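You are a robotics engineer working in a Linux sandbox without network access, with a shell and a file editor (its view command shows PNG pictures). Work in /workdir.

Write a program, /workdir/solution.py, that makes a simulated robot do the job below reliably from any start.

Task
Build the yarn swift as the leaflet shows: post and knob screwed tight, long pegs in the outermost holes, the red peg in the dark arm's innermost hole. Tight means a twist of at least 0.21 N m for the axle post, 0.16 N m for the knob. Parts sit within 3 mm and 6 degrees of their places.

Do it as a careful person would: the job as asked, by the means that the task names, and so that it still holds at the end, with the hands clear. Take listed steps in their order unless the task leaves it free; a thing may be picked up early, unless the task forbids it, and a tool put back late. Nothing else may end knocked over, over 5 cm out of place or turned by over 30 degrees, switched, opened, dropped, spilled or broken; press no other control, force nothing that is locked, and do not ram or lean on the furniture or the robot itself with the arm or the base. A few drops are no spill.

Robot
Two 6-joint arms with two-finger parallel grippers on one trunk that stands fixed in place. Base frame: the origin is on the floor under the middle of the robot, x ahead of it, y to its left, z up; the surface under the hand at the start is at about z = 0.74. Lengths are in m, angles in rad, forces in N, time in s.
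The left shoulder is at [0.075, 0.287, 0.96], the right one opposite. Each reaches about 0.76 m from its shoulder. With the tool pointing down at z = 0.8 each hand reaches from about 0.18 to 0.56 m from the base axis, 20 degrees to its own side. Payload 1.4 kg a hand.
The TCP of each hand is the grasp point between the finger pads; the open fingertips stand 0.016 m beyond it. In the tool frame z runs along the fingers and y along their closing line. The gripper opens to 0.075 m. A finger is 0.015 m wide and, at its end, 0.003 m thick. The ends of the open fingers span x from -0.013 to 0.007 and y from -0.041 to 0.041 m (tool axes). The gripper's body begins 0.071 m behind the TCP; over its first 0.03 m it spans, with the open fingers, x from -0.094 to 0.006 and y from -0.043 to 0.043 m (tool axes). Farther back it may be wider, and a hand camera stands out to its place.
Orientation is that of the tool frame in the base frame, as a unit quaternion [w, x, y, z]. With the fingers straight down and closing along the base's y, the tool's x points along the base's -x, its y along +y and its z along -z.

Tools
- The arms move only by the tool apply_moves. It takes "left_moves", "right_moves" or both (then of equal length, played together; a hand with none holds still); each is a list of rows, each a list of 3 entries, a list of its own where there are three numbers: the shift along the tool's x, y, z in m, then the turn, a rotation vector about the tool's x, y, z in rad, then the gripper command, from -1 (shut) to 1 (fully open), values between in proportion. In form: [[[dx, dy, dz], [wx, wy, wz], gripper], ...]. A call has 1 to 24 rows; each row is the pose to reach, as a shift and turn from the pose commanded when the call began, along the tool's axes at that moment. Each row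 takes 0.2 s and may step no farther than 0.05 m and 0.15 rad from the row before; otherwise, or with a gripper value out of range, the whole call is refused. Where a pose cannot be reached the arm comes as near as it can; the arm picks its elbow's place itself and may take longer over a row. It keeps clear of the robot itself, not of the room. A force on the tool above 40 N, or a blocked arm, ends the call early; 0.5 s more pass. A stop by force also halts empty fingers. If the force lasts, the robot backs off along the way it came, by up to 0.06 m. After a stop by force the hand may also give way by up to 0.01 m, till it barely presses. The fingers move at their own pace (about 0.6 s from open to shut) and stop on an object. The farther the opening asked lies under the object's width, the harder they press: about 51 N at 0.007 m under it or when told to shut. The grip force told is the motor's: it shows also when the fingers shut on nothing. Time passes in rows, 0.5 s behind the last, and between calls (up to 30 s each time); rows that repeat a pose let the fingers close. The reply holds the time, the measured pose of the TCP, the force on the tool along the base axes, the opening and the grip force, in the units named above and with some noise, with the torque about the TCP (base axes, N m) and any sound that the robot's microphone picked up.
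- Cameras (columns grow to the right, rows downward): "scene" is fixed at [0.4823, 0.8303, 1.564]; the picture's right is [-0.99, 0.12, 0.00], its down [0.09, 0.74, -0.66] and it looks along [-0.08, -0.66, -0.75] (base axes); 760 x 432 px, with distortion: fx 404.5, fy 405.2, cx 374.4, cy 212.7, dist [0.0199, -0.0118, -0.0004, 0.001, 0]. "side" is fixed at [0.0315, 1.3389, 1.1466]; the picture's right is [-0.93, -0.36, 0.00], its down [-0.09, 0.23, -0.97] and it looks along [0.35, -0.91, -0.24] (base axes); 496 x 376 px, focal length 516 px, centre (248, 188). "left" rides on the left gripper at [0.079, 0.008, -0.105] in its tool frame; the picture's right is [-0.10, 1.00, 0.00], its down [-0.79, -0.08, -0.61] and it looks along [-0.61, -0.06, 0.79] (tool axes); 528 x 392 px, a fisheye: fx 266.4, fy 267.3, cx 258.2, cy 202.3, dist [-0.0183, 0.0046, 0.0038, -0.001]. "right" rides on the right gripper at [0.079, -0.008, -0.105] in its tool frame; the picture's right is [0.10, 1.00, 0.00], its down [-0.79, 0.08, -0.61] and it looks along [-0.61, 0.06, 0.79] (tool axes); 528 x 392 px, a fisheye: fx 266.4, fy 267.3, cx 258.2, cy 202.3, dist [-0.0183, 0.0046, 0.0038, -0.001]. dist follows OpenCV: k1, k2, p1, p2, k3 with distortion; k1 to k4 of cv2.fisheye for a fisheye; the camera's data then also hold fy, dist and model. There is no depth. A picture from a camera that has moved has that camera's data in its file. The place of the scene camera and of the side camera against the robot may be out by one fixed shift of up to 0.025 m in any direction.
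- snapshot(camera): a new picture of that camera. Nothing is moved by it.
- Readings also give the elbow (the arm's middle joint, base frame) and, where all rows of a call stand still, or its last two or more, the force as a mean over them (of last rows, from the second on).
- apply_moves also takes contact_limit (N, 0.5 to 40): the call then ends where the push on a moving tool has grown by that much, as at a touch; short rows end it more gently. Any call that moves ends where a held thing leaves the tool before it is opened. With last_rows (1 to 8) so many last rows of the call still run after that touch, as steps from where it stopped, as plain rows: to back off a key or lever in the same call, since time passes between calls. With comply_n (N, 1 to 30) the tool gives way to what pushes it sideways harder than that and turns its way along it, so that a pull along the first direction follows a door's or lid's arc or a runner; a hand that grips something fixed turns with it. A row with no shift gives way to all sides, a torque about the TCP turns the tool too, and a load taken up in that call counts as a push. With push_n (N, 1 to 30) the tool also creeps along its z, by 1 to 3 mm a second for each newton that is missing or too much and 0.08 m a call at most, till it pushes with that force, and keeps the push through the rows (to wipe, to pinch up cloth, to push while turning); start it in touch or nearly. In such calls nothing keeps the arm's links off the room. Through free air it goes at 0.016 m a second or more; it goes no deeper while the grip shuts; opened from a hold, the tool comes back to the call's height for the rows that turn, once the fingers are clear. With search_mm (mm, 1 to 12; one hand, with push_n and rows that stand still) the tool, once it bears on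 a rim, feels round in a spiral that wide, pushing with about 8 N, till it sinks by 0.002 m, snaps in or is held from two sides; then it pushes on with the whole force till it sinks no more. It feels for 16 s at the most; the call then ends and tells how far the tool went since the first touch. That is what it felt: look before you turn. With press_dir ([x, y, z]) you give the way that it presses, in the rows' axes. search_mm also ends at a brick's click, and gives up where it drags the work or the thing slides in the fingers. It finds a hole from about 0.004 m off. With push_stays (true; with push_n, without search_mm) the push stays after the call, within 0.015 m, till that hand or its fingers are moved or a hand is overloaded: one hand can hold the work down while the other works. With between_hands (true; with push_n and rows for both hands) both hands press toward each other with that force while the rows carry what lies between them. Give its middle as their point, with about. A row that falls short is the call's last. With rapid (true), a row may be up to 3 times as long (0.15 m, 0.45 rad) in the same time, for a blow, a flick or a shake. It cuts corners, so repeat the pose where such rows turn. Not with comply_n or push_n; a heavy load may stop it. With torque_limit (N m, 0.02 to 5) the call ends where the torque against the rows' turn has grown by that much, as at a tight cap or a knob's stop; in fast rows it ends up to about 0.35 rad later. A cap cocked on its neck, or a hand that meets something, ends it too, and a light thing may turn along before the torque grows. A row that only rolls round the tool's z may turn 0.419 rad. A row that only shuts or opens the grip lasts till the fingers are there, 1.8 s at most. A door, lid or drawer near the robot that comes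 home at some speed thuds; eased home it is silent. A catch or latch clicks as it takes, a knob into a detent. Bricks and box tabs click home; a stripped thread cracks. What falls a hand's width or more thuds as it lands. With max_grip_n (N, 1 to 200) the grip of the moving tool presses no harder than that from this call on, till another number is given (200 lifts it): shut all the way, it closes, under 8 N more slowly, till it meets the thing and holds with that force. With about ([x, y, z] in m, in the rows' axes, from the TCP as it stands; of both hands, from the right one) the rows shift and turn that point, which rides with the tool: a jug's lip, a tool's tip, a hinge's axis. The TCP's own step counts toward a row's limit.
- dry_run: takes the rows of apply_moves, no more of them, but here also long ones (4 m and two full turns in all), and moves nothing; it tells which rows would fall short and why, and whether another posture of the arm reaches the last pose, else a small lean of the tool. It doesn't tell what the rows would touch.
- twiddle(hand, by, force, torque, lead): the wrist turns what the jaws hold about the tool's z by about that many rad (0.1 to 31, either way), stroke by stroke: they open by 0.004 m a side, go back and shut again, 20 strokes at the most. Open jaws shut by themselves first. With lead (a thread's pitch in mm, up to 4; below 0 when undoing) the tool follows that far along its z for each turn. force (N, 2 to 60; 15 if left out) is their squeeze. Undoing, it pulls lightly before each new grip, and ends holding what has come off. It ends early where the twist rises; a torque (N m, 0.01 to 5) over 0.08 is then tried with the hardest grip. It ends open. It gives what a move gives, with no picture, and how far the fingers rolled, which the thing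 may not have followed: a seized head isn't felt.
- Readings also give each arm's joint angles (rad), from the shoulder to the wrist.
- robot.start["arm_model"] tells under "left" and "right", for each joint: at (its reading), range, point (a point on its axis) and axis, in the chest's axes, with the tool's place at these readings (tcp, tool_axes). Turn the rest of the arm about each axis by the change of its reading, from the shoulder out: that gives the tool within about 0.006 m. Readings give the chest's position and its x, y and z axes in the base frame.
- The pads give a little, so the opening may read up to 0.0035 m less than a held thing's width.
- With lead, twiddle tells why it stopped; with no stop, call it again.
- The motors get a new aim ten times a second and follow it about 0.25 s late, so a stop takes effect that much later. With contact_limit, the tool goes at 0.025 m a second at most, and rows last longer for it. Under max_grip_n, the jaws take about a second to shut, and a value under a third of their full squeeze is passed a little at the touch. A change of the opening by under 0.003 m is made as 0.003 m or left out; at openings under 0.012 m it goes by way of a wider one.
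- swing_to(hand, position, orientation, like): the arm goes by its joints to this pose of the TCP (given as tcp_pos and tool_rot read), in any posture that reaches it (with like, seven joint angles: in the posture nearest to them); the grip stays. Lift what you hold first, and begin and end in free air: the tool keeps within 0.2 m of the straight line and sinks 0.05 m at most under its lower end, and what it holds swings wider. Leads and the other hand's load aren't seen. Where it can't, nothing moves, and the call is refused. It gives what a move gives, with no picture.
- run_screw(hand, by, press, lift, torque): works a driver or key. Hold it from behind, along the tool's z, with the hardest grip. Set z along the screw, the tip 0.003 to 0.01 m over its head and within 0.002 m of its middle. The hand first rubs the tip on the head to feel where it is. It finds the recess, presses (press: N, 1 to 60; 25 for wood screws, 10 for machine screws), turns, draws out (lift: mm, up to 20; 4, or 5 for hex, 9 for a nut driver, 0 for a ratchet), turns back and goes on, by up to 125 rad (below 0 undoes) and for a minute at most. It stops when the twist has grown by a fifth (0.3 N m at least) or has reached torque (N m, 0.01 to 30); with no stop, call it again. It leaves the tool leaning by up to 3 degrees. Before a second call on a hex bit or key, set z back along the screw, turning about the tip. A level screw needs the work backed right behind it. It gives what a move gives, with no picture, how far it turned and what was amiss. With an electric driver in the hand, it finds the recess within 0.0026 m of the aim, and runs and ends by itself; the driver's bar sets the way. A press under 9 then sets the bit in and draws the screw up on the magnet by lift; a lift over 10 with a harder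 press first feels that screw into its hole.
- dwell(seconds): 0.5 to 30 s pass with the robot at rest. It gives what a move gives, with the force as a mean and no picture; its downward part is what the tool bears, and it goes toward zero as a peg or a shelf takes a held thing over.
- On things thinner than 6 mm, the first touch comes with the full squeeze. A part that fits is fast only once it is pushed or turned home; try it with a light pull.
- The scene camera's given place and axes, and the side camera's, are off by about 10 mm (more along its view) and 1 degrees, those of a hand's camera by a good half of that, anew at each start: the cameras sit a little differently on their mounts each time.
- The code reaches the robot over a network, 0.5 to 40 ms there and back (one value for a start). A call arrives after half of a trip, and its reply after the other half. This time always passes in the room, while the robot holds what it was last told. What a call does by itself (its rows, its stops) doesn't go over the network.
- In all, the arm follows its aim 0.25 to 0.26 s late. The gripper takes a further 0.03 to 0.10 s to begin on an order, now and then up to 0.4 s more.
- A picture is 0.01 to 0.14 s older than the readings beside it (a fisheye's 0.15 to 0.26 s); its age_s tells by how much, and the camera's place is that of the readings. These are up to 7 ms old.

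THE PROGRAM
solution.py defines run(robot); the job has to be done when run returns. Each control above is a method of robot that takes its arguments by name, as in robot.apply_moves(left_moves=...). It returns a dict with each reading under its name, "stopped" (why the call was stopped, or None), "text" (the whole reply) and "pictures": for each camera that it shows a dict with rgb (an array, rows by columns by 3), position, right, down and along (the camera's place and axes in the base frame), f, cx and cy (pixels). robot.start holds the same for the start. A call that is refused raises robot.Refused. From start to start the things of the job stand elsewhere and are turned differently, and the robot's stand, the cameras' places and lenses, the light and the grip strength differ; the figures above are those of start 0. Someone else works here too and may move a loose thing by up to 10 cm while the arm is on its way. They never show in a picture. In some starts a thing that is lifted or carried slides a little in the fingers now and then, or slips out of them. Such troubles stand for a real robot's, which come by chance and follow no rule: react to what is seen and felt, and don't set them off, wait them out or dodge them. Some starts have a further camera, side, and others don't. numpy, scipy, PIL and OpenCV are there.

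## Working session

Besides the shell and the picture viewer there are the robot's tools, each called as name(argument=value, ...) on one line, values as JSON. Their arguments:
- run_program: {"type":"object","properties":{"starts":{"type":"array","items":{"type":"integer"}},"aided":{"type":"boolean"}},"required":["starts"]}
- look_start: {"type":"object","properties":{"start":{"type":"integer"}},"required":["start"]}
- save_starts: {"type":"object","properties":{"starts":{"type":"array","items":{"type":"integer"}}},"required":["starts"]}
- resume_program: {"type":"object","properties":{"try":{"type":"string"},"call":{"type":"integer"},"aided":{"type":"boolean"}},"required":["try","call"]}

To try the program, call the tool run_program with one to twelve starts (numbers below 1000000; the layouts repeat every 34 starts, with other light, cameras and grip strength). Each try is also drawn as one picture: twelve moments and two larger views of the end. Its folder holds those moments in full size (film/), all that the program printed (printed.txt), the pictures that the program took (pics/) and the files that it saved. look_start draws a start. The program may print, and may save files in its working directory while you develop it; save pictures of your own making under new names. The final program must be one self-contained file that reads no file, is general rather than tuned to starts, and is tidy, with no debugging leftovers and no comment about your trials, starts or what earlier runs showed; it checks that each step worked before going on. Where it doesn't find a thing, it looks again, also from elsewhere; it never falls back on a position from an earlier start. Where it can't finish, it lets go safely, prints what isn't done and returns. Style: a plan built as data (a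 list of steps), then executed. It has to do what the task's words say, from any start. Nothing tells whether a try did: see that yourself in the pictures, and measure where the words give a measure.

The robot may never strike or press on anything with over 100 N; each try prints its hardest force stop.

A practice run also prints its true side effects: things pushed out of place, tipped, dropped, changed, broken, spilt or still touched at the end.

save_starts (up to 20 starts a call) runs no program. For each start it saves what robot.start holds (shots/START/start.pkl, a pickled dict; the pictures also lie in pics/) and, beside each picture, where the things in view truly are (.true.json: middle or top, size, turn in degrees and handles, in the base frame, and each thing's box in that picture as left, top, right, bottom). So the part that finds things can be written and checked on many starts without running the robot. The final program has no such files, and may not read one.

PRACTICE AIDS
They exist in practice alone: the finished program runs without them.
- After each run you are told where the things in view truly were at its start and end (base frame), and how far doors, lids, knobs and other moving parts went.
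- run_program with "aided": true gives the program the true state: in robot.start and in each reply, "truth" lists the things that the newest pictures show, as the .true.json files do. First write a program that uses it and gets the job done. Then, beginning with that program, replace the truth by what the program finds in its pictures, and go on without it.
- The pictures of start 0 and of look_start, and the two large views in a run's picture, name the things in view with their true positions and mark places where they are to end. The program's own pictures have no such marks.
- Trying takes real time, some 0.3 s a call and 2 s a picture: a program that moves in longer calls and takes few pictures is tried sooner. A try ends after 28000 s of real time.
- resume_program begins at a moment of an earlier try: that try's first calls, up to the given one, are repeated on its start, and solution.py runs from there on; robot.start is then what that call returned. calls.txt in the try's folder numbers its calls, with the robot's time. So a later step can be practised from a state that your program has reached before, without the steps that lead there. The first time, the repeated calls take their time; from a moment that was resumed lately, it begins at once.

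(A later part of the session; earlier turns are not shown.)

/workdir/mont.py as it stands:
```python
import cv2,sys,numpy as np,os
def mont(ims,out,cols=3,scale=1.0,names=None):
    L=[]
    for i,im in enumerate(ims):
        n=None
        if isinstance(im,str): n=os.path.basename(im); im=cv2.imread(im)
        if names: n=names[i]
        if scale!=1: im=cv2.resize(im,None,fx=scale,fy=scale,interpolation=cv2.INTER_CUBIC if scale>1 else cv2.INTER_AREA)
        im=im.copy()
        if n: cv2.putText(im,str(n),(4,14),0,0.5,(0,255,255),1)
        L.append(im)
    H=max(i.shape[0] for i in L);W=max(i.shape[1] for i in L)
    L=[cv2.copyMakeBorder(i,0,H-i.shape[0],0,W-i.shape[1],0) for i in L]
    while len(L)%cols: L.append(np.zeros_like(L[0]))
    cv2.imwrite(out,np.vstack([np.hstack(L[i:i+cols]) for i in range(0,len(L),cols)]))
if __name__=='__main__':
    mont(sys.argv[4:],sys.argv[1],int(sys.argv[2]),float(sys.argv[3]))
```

run_program(starts=[14], aided=true)

```text
start 14: the program ran to its end; ended at 41 s after 56 calls; force stops 1, the hardest at 40 N; side effects: none; picture: runs/005_start14/film.png
truly, at the start (base frame, m): swift base middle [0.311, 0.241, 0.758], turned 113.0 degrees; cross foot middle [0.29, 0.046, 0.752], turned 4.0 degrees; glide washer middle [0.523, -0.132, 0.744], turned 20.0 degrees; glide washer middle [0.298, -0.062, 0.744], turned -156.0 degrees; dark arm middle [0.381, 0.527, 0.75], turned 1.0 degrees; light arm middle [0.457, 0.605, 0.75], turned -1.0 degrees; long peg middle [0.279, -0.169, 0.803], turned -87.0 degrees; long peg middle [0.333, -0.166, 0.803], turned -87.0 degrees; long peg middle [0.388, -0.163, 0.803], turned -87.0 degrees; long peg middle [0.443, -0.16, 0.803], turned -87.0 degrees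; short peg middle [0.224, -0.172, 0.779], turned -87.0 degrees; axle post middle [0.401, -0.073, 0.755], turned -157.0 degrees; knob middle [0.453, 0.315, 0.75], turned -50.0 degrees; peg holder middle [0.333, -0.166, 0.751], turned -87.0 degrees; leaflet middle [0.646, 0.226, 0.873], turned -105.0 degrees
truly, at the end (base frame, m): swift base middle [0.311, 0.241, 0.758], turned 113.0 degrees; cross foot middle [0.29, 0.046, 0.752], turned 4.0 degrees; glide washer middle [0.523, -0.132, 0.744], turned 20.0 degrees; glide washer middle [0.298, -0.062, 0.744], turned -156.0 degrees; dark arm middle [0.381, 0.527, 0.75], turned 1.0 degrees; light arm middle [0.457, 0.605, 0.75], turned -1.0 degrees; long peg middle [0.279, -0.169, 0.803], turned -87.0 degrees; long peg middle [0.333, -0.166, 0.803], turned -87.0 degrees; long peg middle [0.388, -0.163, 0.803], turned -87.0 degrees; long peg middle [0.443, -0.16, 0.803], turned -87.0 degrees; short peg middle [0.224, -0.172, 0.779], turned -87.0 degrees; axle post middle [0.401, -0.073, 0.755], turned -157.0 degrees; knob middle [0.453, 0.315, 0.75], turned -50.0 degrees; peg holder middle [0.333, -0.166, 0.751], turned -87.0 degrees; leaflet middle [0.646, 0.226, 0.873], turned -105.0 degrees
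.7  2. ] dr [ 0.0756 -0.1734  0.1433] F [0.1, 0.1, 1.3] [-0.01, 0.02, -0.01]
[0.31, 0.24, 0.85] None dp [-1.4  2.8 -1.4] dr [0.2915 0.293  0.3985] F [-3.4, -0.5, 0.4] [0.04, -0.05, 0.05]
[0.31, 0.24, 0.8] None dp [-0.8  0.7  3.8] dr [-0.8378  2.814   0.1996] F [0.9, 1.0, -1.1] [-0.01, 0.03, -0.01]
[0.3, 0.24, 0.78] None dp [ 9.1  0.7 23.8] dr [-7.5608 18.6333  0.247 ] F [0.7, -0.1, 0.7] [0.01, 0.02, 0.0]
[0.31, 0.24, 0.85] None dp [30.9  8.5 17.2] dr [-7.4109 18.0067 -0.2052] F [-2.5, -0.3, -0.6] [-0.03, 0.03, -0.05]
[0.33, 0.45, 0.82] None dp [ 18.6   3.3 -13.2] dr [-7.5041 17.8878 -0.3511] F [-0.2, 0.2, 1.5] [-0.01, 0.01, 0.01]
[0.38, 0.5, 0.79] stopped in row 4 (left hand): the force on the tool passed its limit at 40 N (the readings are from after the stop); the commanded pose is now the measured one dp [ -5.3 -13.8 -18.1] dr [-14.3719  20.2012  -4.0234] F [1.5, 0.0, -0.1] [-0.01, -0.06, -0.01]
[0.38, 0.5, 0.82] None dp [  8.2  -5.5 -24.8] dr [-13.3999  18.962   -3.8052] F [-4.4, -2.6, 0.0] [0.07, -0.05, 0.0]
[0.3, 0.3, 0.95] None dp [ 74.8 148.2 -99.6] dr [-4.1615 24.1366 47.4409] F [0.0, 1.0, 0.2] [0.0, -0.05, 0.02]
[0.33, -0.3, 0.95] None dp [-2.5 -1.  -0.2] dr [ 0.      0.2292 -0.2292] F [-2.6, 0.2, -0.9] [0.0, -0.01, 0.04]
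[0.33, -0.22, 0.9] None dp [ 0.6 -1.4  0. ] dr [-0.2187  0.3025 -0.3079] F [1.9, -0.2, 1.1] [-0.02, 0.01, -0.02]
[0.33, -0.22, 0.85] None dp [-1.3 -0.1 -0.8] dr [-0.3536  0.1612 -0.2328] F [0.0, 1.1, -1.2] [-0.07, 0.03, -0.03]
[0.33, -0.22, 0.92] None dp [-1.  -1.  -3.5] dr [ 0.0721  0.3865 -0.1482] F [-1.1, 0.0, -1.1] [0.03, -0.06, 0.03]
[0.36, -0.08, 0.92] None dp [-0.4 -0.1  0.6] dr [ 0.4111 -0.543   0.0223] F [-2.0, -0.6, -1.4] [0.02, -0.05, 0.04]
[0.39, -0.075, 0.82] None dp [-1.4  1.8  0.1] dr [ 0.4084 -0.4018  0.6433] F [-2.9, -0.9, 0.1] [0.02, -0.01, 0.02]
[0.39, -0.075, 0.79] None dp [-0.2  2.3  1.7] dr [ 0.2438 -0.0791  0.4169] F [-1.0, -0.4, 1.7] [-0.01, 0.01, 0.03]
[0.37, -0.075, 0.79] None dp [ 1.3 -0.8 -2.8] dr [-0.0966  0.1065 -0.1917] F [1.2, 2.1, -1.4] [0.0, 0.04, 0.02]
[0.33, -0.06, 0.79] None dp [ 0.6 -1.6 -1.8] dr [-0.1904  0.2012  0.0272] F [0.9, 0.4, -1.3] [-0.03, 0.05, 0.04]
[0.3, -0.06, 0.79] None dp [-0.4  0.2  0.9] dr [-0.0448 -0.4702  0.0597] F [-1.5, -1.3, -0.6] [0.03, -0.03, 0.01]
[0.28, -0.06, 0.78] None dp [7.1 0.  2.1] dr [-2.6174  8.9293 -0.1235] F [1.1, -0.2, -1.1] [0.0, 0.01, 0.0]
[0.3, -0.06, 0.95] None dp [40.5 16.1 -6.5] dr [-0.5509  5.9469  0.2074] F [-5.4, -2.8, -2.0] [0.12, -0.16, -0.01]
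```

```bash
cd /workdir; python3 - <<'E'
import pickle,cv2,numpy as np
from mont import mont
L=pickle.load(open('runs/005_start14/log.pkl','rb'))
for l in L:
    if l[0]=='apply_moves':
        ex=[x for x in l[2]['text'].split('\n') if not x.startswith(('left_','right_','chest','time_s'))]
        print(ex)
P=[l[2]['pic']['rgb'][...,::-1] for l in L if l[0]=='snapshot']
mont([np.ascontiguousarray(p[::-1,::-1][130:]) for p in P[:6]],'v/a.png',2,1.8)
mont([P[i] for i in (6,7,17,18,20,22,23,24,25)],'v/b.png',3,1.2)
E
```

```text
["left joints allow a turn about the tool's z of: [2.094, -2.094]"]
["left joints allow a turn about the tool's z of: [1.92, -1.92]"]
["left joints allow a turn about the tool's z of: [2.094, -1.92]"]
["left joints allow a turn about the tool's z of: [2.094, -1.92]"]
["left joints allow a turn about the tool's z of: [2.094, -2.094]"]
["left joints allow a turn about the tool's z of: [2.094, -1.92]"]
["left joints allow a turn about the tool's z of: [2.094, -2.094]"]
["left joints allow a turn about the tool's z of: [2.094, -2.094]"]
["left joints allow a turn about the tool's z of: [2.793, -1.571]"]
["left hand out of reach, approached as far as the arm can: row 5 (row 5: the arm would meet the robot's body; short by 0.004 m and 0.052 rad)", "left joints allow a turn about the tool's z of: [0.0, -1.396]"]
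["left hand out of reach, approached as far as the arm can: row 1 (row 1: the arm would meet the robot's body; short by 0.008 m and 0.105 rad)", "left joints allow a turn about the tool's z of: [0.0, -1.396]"]
["left joints allow a turn about the tool's z of: [2.618, -1.571]"]
["left joints allow a turn about the tool's z of: [2.618, -1.571]"]
["left joints allow a turn about the tool's z of: [2.793, -1.396]", 'stops so far: 1, the hardest at 40 N', 'stopped in row 4 (left hand): the force on the tool passed its limit at 40 N (the readings are from after the stop); the commanded pose is now the measured one']
["left joints allow a turn about the tool's z of: [0.0, -1.396]", 'stops so far: 1, the hardest at 40 N']
['left hand out of reach, approached as far as the arm can: row 4 (row 4: joint 4 at its end (1 is at the shoulder); short by 0.026 m and 0.122 rad)', "left joints allow a turn about the tool's z of: [2.443, -1.745]", 'stops so far: 1, the hardest at 40 N']
["right joints allow a turn about the tool's z of: [2.094, -2.094]", 'stops so far: 1, the hardest at 40 N']
["right joints allow a turn about the tool's z of: [2.793, -1.571]", 'stops so far: 1, the hardest at 40 N']
["right joints allow a turn about the tool's z of: [3.665, -0.698]", 'stops so far: 1, the hardest at 40 N']
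["right joints allow a turn about the tool's z of: [3.316, -0.873]", 'stops so far: 1, the hardest at 40 N']
["right joints allow a turn about the tool's z of: [2.094, -2.094]", 'stops so far: 1, the hardest at 40 N']
["right joints allow a turn about the tool's z of: [1.745, -2.443]", 'stops so far: 1, the hardest at 40 N']
["right joints allow a turn about the tool's z of: [1.745, -2.443]", 'stops so far: 1, the hardest at 40 N']
["right joints allow a turn about the tool's z of: [1.745, -2.443]", 'stops so far: 1, the hardest at 40 N']
["right joints allow a turn about the tool's z of: [1.571, -2.618]", 'stops so far: 1, the hardest at 40 N']
["right joints allow a turn about the tool's z of: [1.571, -2.618]", 'stops so far: 1, the hardest at 40 N']
["right hand out of reach, approached as far as the arm can: row 4 (row 4: the arm would meet the robot's body; short by 0.007 m and 0.157 rad)", "right joints allow a turn about the tool's z of: [0.0, -1.92]", 'stops so far: 1, the hardest at 40 N']
["right joints allow a turn about the tool's z of: [1.745, -0.175]", 'stops so far: 1, the hardest at 40 N']
```

View /workdir/v/a.png

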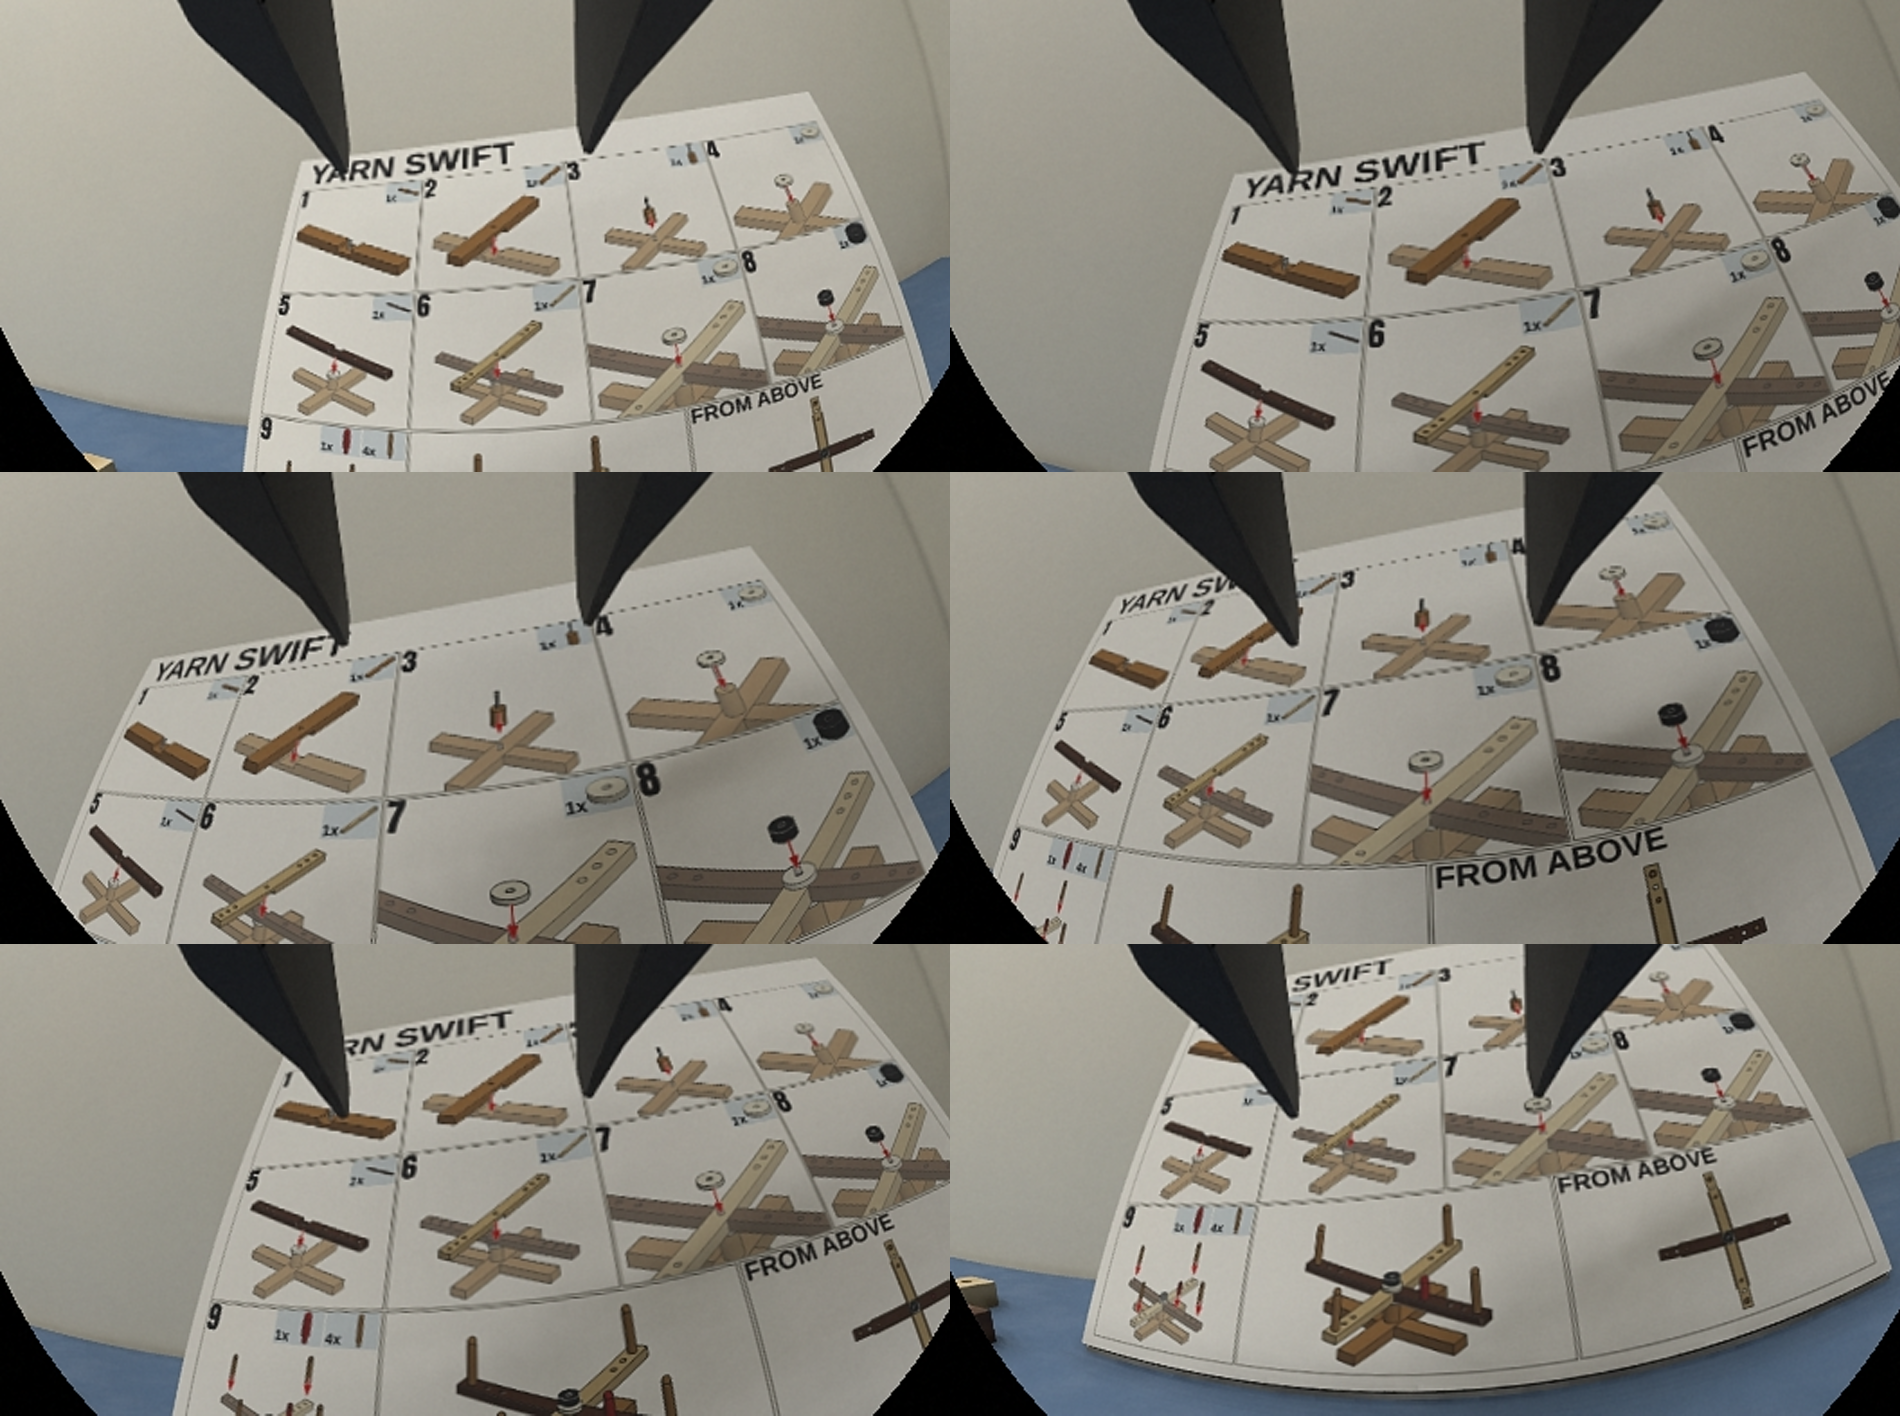

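View /workdir/v/b.png

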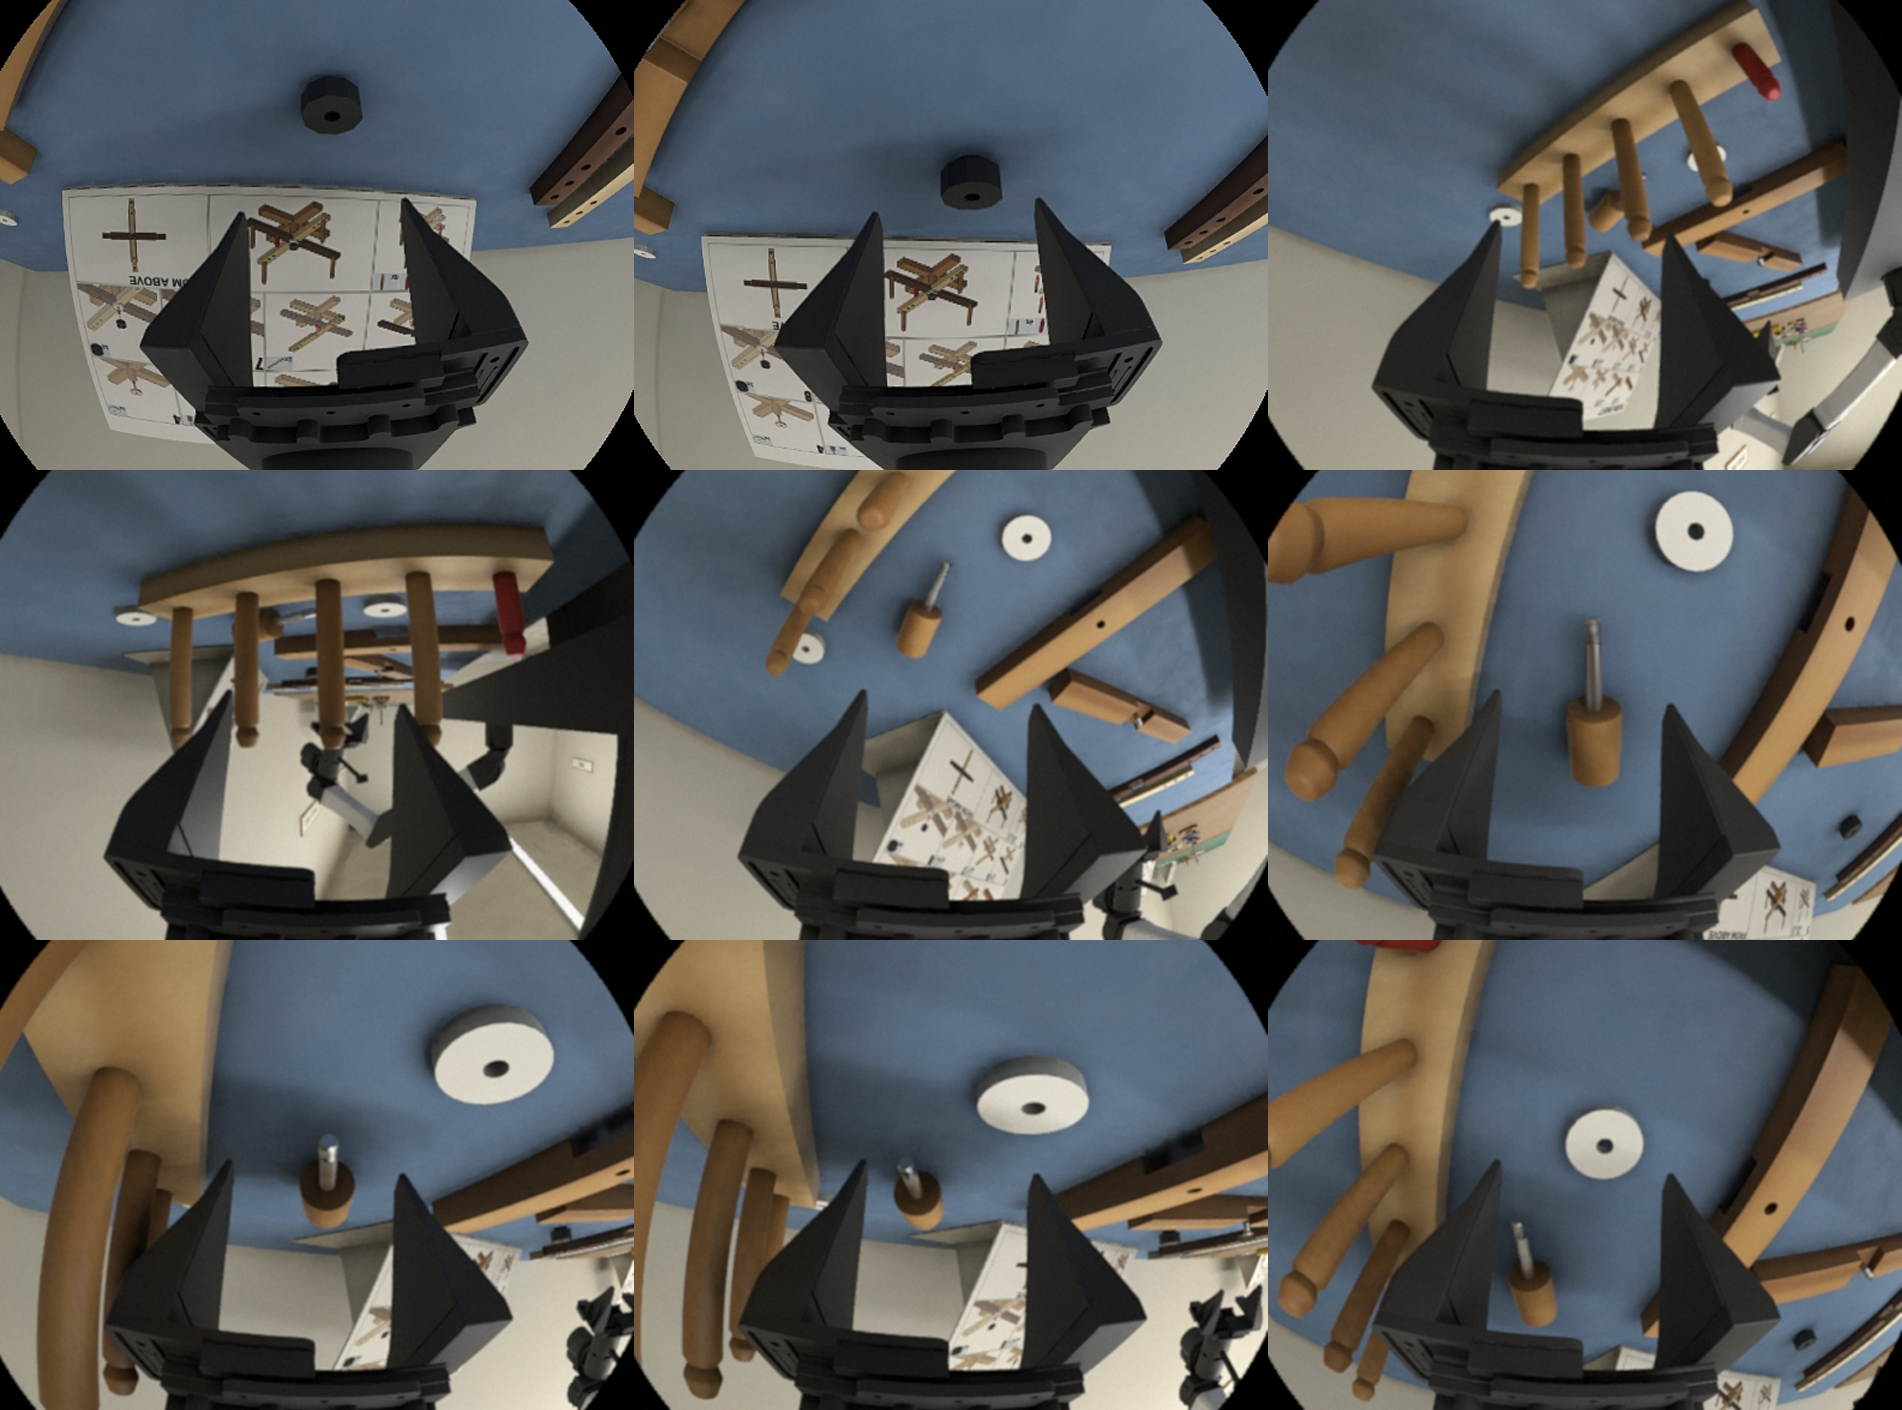

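```bash
cd /workdir; python3 - <<'E'
import pickle,cv2,numpy as np
from mont import mont
a=cv2.imread('runs/004_start0/pics/091_left.png')[150:392,90:450]
b=cv2.imread('shots/14/pics/000_right.png')[150:392,80:440]
g=lambda x:(255*(x/255.)**0.55).astype(np.uint8)
mont([g(a),g(b)],'v/a.png',1,3.5)
E
```

```text
(no output)
```

View /workdir/v/a.png

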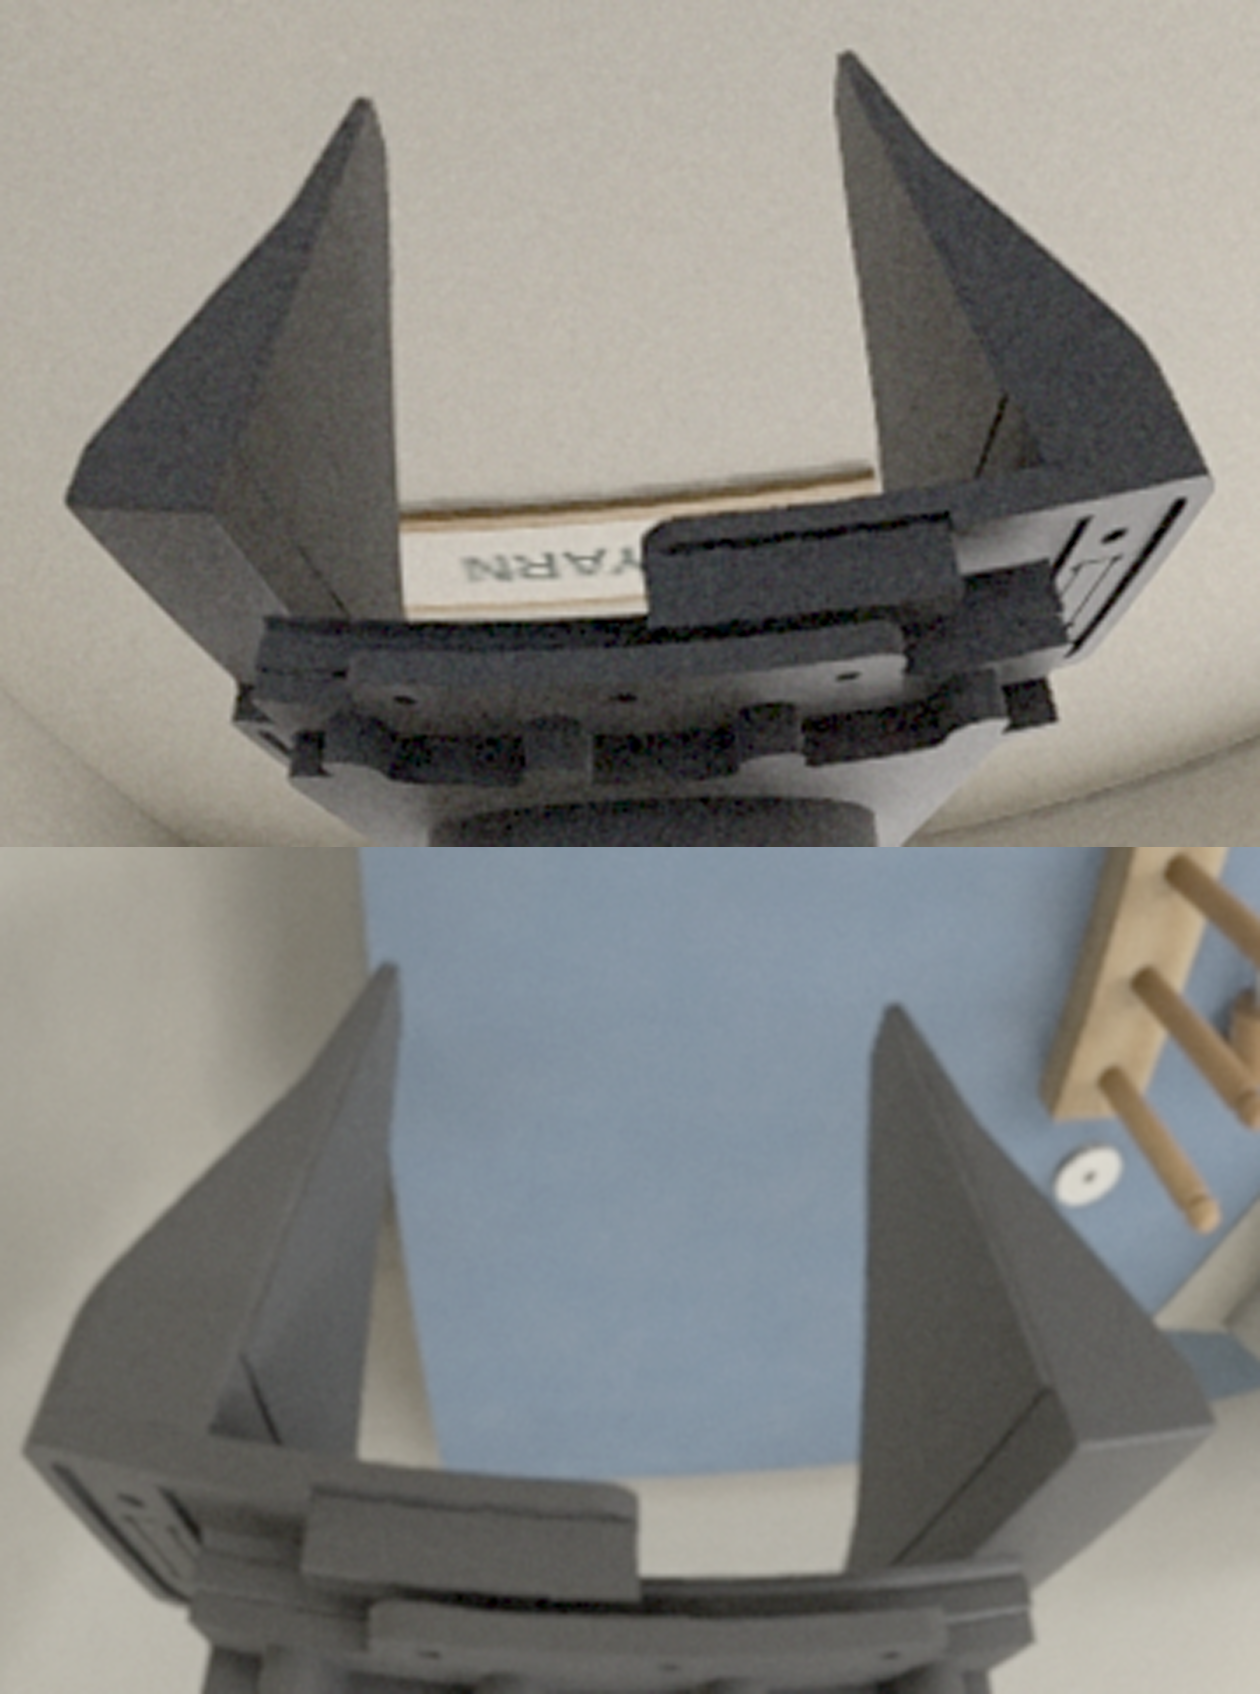

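```bash
cd /workdir; cat > src/a_geom.py <<'E'
import math

import cv2
import numpy as np
from scipy import ndimage
from scipy.spatial.transform import Rotation

# ---------------------------------------------------------------- geometry

X, Y, Z = np.eye(3)
DOWN = np.diag([-1.0, 1.0, -1.0])


def unit(v):
    v = np.asarray(v, float)
    return v / (np.linalg.norm(v, axis=-1, keepdims=True) + 1e-12)


def norm(v):
    return float(np.linalg.norm(v))


def wrap(angle, period=2 * math.pi):
    return (angle + period / 2) % period - period / 2


def rot(vector):
    return cv2.Rodrigues(np.asarray(vector, float))[0]


def rotvec(matrix):
    return Rotation.from_matrix(matrix[:3, :3]).as_rotvec()


def frame(position=(0, 0, 0), axes=None):
    pose = np.eye(4)
    pose[:3, 3] = position
    if axes is not None:
        pose[:3, :3] = axes
    return pose


def flat(x, y, z, yaw=0.0):
    return frame((x, y, z), rot(Z * yaw))


def inv(pose):
    return frame(-pose[:3, :3].T @ pose[:3, 3], pose[:3, :3].T)


def apply(pose, points):
    return np.asarray(points, float) @ pose[:3, :3].T + pose[:3, 3]


def heading(pose):
    return math.atan2(pose[1, 0], pose[0, 0])


def lean(pose):
    """Angle between a frame's z axis and the vertical."""
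    return math.acos(min(1.0, max(-1.0, pose[2, 2])))


def nudge(pose, twist):
    """Shift a frame and turn it about its own origin, both along the outer axes."""
    return frame(pose[:3, 3] + twist[:3], rot(twist[3:]) @ pose[:3, :3])


def offset(pose, other):
    """The twist that nudges pose onto other."""
    return np.r_[other[:3, 3] - pose[:3, 3], rotvec(other[:3, :3] @ pose[:3, :3].T)]


def shifted(pose, shift):
    return frame(pose[:3, 3] + shift, pose[:3, :3])


def turned(pose, point, vector):
    """Turn a frame about a point."""
    turn = rot(vector)
    return frame(point + turn @ (pose[:3, 3] - point), turn @ pose[:3, :3])


def carry(source, target):
    """Matrix that restates a twist about one point as a twist about another."""
    x, y, z = np.asarray(target) - source
    matrix = np.eye(6)
    matrix[:3, 3:] = [[0, z, -y], [-z, 0, x], [y, -x, 0]]
    return matrix


def tool_axes(yaw, tilt=0.0, roll=0.0):
    """Fingers down, swung forward by tilt toward the heading yaw, then rolled."""
    return rot(Z * yaw) @ rot(-Y * tilt) @ DOWN @ rot(Z * roll)
E
cat > exp/core0.py <<'E'
import sys; sys.path.insert(0,'/workdir/src')
from a_geom import *
np.set_printoptions(precision=3,suppress=True,linewidth=200)
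SIDE={'left':1,'right':-1}
def chain(hand,q):
    s=SIDE[hand]
    P=np.array([[.06,.3*s,.96],[.08,.3*s,.96],[.08,.3*s,1.224],[.325,.3*s,1.284],[.325,.3*s,1.21],[.325,.3*s,1.21]])
    A=np.array([-s*Z,Y,Y,Y,s*X,s*Z]); d=np.array(q)-[0,0,np.pi/2,np.pi/2,np.pi/2,0]
    T=np.eye(4);PP=[];AA=[];Ts=[]
    for p,a,x in zip(P,A,d):
        PP.append(apply(T,p));AA.append(T[:3,:3]@a);r=rot(a*x);T=T@frame(p-r@p,r);Ts.append(T)
    return T@frame([.281,.3*s,1.0437],DOWN),np.array(PP),np.array(AA),Ts
def q6(r,h): q=r[h+'_joint angles']; return np.array(q[:2]+q[3:])
def readpose(r,h): q=r[h+'_tool_rot']; return frame(r[h+'_tcp_pos'],Rotation.from_quat(q[1:]+q[:1]).as_matrix())
def campose(p):
    R=np.array([p['right'],p['down'],p['along']]).T; u,_,v=np.linalg.svd(R); return frame(p['position'],u@v)
class View:
    def __init__(s,p):
        s.rgb=p['rgb']; s.img=cv2.GaussianBlur(p['rgb'].astype(np.float32),(0,0),0.6)
        s.f=np.array([p['f'],p.get('fy',p['f'])]); s.c=np.array([p['cx'],p['cy']]); s.k=np.array(p['dist'][:4]); s.given=campose(p)
        l=np.log(s.img+6); s.blue=l[...,2]-l[...,0]
    def warp(s,t): t2=t*t; return t*(1+t2*(s.k[0]+t2*(s.k[1]+t2*(s.k[2]+t2*s.k[3]))))
    def project(s,P):
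        r=np.hypot(P[...,0],P[...,1])+1e-12; t=np.minimum(np.arctan2(r,P[...,2]),1.6)
        return P[...,:2]*(s.warp(t)/r)[...,None]*s.f+s.c
    def rays(s,uv):
        m=(np.asarray(uv,float)-s.c)/s.f; d=np.hypot(m[...,0],m[...,1])+1e-12; t=d.copy()
        for _ in range(5): t=t+d-s.warp(t)
        return np.concatenate([m*(np.sin(t)/d)[...,None],np.cos(t)[...,None]],-1)
def sample(img,uv):
    uv=uv.astype(np.float32); return cv2.remap(img,uv[...,0],uv[...,1],cv2.INTER_LINEAR,borderMode=cv2.BORDER_REPLICATE)
E
cat > e1.py <<'E'
from exp.core0 import *
import pickle
from mont import mont
for h in SIDE:
    M=[]
    for s in range(34):
        d=pickle.load(open(f'shots/{s}/start.pkl','rb'))
        T=readpose(d,h); F=chain(h,q6(d,h))[0]
        M.append(inv(T)@campose(d['pictures'][h]))
        if s<3: print(offset(T,F)*1000)
    M=np.array(M); np.set_printoptions(precision=5); print(M.mean(0),M.std(0), rotvec(M.mean(0)))
print(set((tuple(d['pictures'][h]['dist']),d['pictures'][h]['cx'],d['pictures'][h]['fy']) for h in SIDE for s in range(34) for d in [pickle.load(open(f'shots/{s}/start.pkl','rb'))]))
E
python3 e1.py
```

```text
[ 0.222  0.239 -0.107 -0.795  0.322 -0.02 ]
[ 0.427 -0.327  0.058 -0.609 -1.924 -1.009]
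[-0.331 -0.049 -0.025 -1.098 -0.619 -0.015]
[[-0.09727 -0.78694 -0.60931  0.07932]
 [ 0.99526 -0.0768  -0.0597   0.00797]
 [ 0.00019 -0.61223  0.79068 -0.10533]
 [ 0.       0.       0.       1.     ]] [[0.00128 0.00067 0.00092 0.00101]
 [0.00012 0.0012  0.00103 0.00072]
 [0.00094 0.00088 0.00069 0.00057]
 [0.      0.      0.      0.     ]] [-0.49645 -0.54764  1.60131]
[ 0.12027 -0.13386 -0.00736  2.01804 -1.30942 -0.0525 ]
[-0.63722 -0.16704 -0.23423  0.49911  2.67544 -0.03055]
[-0.35364  0.29831 -0.46132 -1.02106  0.86695  2.00642]
[[ 0.09781 -0.78685 -0.60934  0.07936]
 [ 0.9952   0.07753  0.05963 -0.00785]
 [ 0.00033 -0.61225  0.79066 -0.10455]
 [ 0.       0.       0.       1.     ]] [[0.00134 0.00066 0.00083 0.00055]
 [0.00013 0.00132 0.00113 0.00026]
 [0.0011  0.00083 0.00065 0.00045]
 [0.      0.      0.      0.     ]] [-0.53348 -0.48409  1.41497]
{((np.float64(-0.0183), np.float64(0.0046), np.float64(0.0038), np.float64(-0.001)), 258.2, 267.3)}
```

```bash
cd /workdir; cat > e2.py <<'E'
from exp.core0 import *
import pickle
def shots(run):
    L=pickle.load(open(run+'/log.pkl','rb')); out=[]; last=None
    for l in L:
        if 'left_tcp_pos' in l[2]: last=l[2]
        if l[0]=='snapshot': out.append((l[1]['camera'],last,l[2]['pic']))
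    return out
if __name__=='__main__':
  for run in ('runs/004_start0','runs/005_start14'):
    for h,r,p in shots(run)[::2]:
        T=readpose(r,h); F=chain(h,q6(r,h))[0]; C=campose(p)
        print(h,(inv(T)@C)[:3,3]*1000,rotvec(inv(T)@C)*1000,(inv(F)@C)[:3,3]*1000,offset(T,F)*1000,p['age_s'])
E
python3 e2.py
```

```text
left [  79.062    6.917 -105.358] [-494.426 -547.104 1603.586] [  79.015    7.126 -105.099] [-0.298 -0.256  0.073  0.308  2.332 -1.   ] 0.223
left [  79.372    6.866 -105.485] [-495.049 -548.606 1601.834] [  79.244    6.916 -105.321] [-0.118 -0.14   0.177 -0.839 -0.081  0.003] 0.22
left [  79.036    6.953 -105.371] [-494.388 -548.206 1602.682] [  79.189    6.879 -105.08 ] [ 0.237 -0.016  0.358 -0.847 -0.787  0.001] 0.208
left [  79.436    6.742 -105.483] [-496.51  -547.996 1603.26 ] [  78.964    7.056 -105.274] [-0.489 -0.16   0.188  1.451  0.165 -0.003] 0.206
left [  78.949    6.983 -105.204] [-496.272 -548.799 1602.296] [  78.653    7.147 -105.269] [-0.092  0.101  0.043 -0.492 -1.514  1.195] 0.201
left [  79.564    6.824 -105.183] [-496.756 -548.002 1602.84 ] [  79.524    6.838 -105.045] [ 0.254  0.128  0.348  0.592 -2.712  0.999] 0.194
left [  79.93     7.773 -105.339] [-495.603 -548.359 1604.134] [  79.873    8.003 -105.384] [ 0.29  -0.099 -0.057 -0.255 -0.764  0.186] 0.222
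left [  79.028    6.705 -105.369] [-496.455 -546.865 1602.769] [  79.169    6.747 -105.232] [ 0.118  0.113  0.238  0.869 -0.547  0.855] 0.205
left [  78.621    6.781 -105.261] [-495.519 -548.188 1601.069] [  78.313    6.987 -105.001] [-0.314 -0.307 -0.347 -0.56   1.24  -0.955] 0.215
left [  78.872    6.911 -104.886] [-495.315 -548.984 1600.61 ] [  78.211    6.566 -104.957] [ 0.072  0.468 -0.738 -0.544  0.681  0.774] 0.211
left [  79.872    6.786 -105.316] [-495.857 -547.871 1602.756] [  79.782    6.848 -105.118] [ 0.04  -0.135  0.273 -0.393 -1.038 -0.096] 0.204
left [  79.754    7.794 -105.478] [-494.989 -548.901 1602.122] [  79.843    7.434 -105.691] [-0.372  0.394 -0.052  0.702 -0.303  1.094] 0.197
left [  78.81     7.044 -105.185] [-496.393 -549.827 1602.821] [  78.183    7.285 -105.374] [-0.671  0.397 -0.241  0.253  0.818 -0.617] 0.222
left [  78.867    6.864 -105.208] [-497.016 -547.001 1603.355] [  79.106    7.404 -105.082] [-0.05  -0.576  0.281 -1.093 -2.048  0.853] 0.219
left [  78.867    6.864 -105.208] [-497.253 -546.512 1602.131] [  79.16     7.32  -105.082] [ 0.05  -0.576  0.281 -1.093 -2.048  0.853] 0.216
left [  79.175    8.466 -105.147] [-497.906 -547.307 1602.146] [  78.926    8.216 -105.089] [-0.181  0.278 -0.07   1.12  -1.195  0.551] 0.223
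left [  78.841    8.662 -104.925] [-497.205 -546.543 1602.196] [  78.916    8.774 -105.1  ] [ 0.119  0.099  0.22  -0.261 -1.516  1.653] 0.217
left [  78.919    8.925 -104.946] [-496.054 -547.392 1601.303] [  79.221    8.557 -105.271] [ 0.311  0.223  0.39   1.017 -1.591 -0.791] 0.212
left [  78.844    8.168 -105.516] [-495.579 -545.154 1600.849] [  79.407    8.211 -105.518] [0.463 0.184 0.268 0.868 0.34  1.511] 0.196
left [  79.079    8.641 -105.231] [-494.089 -547.2   1602.686] [  78.931    8.633 -105.27 ] [-0.174 -0.306 -0.121 -1.014  0.775 -1.961] 0.212
left [  78.822    8.625 -105.379] [-494.262 -546.293 1601.62 ] [  79.184    8.625 -105.101] [ 0.109 -0.045  0.235 -1.416  1.16  -0.333] 0.207
left [  78.628    8.725 -104.776] [-494.093 -548.607 1602.763] [  78.889    8.385 -105.177] [ 0.132  0.31  -0.31  -1.219 -1.236 -1.839] 0.221
left [  78.798    8.511 -105.286] [-497.206 -545.784 1602.592] [  78.727    8.373 -104.831] [-0.102  0.239  0.536  1.234  1.21  -0.903] 0.217
right [  79.089   -7.816 -104.784] [-532.266 -483.781 1414.221] [  79.264   -7.921 -104.773] [ 0.125  0.163 -0.023 -0.194  0.408  1.001] 0.21
right [  79.357   -7.731 -104.712] [-532.976 -483.319 1416.312] [  79.755   -7.384 -104.692] [ 0.507  0.107  0.338 -0.269 -1.722 -0.804] 0.202
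right [  79.305   -8.223 -104.678] [-534.032 -482.289 1415.48 ] [  79.189   -8.257 -104.484] [-0.259 -0.038  0.086 -0.222  0.604  0.808] 0.219
right [  79.141   -8.518 -104.337] [-533.083 -485.097 1417.137] [  78.863   -8.695 -105.06 ] [-0.237 -0.016 -0.7   -0.8   -0.676 -0.275] 0.194
right [  79.6     -7.911 -104.475] [-532.898 -485.481 1415.288] [  79.264   -8.197 -104.486] [-0.268  0.148 -0.072 -0.587 -1.49  -0.284] 0.212
right [  79.218   -7.694 -104.666] [-531.648 -484.506 1415.425] [  79.27    -7.922 -104.597] [ 0.019  0.232  0.173 -0.496 -1.074  0.422] 0.219
```

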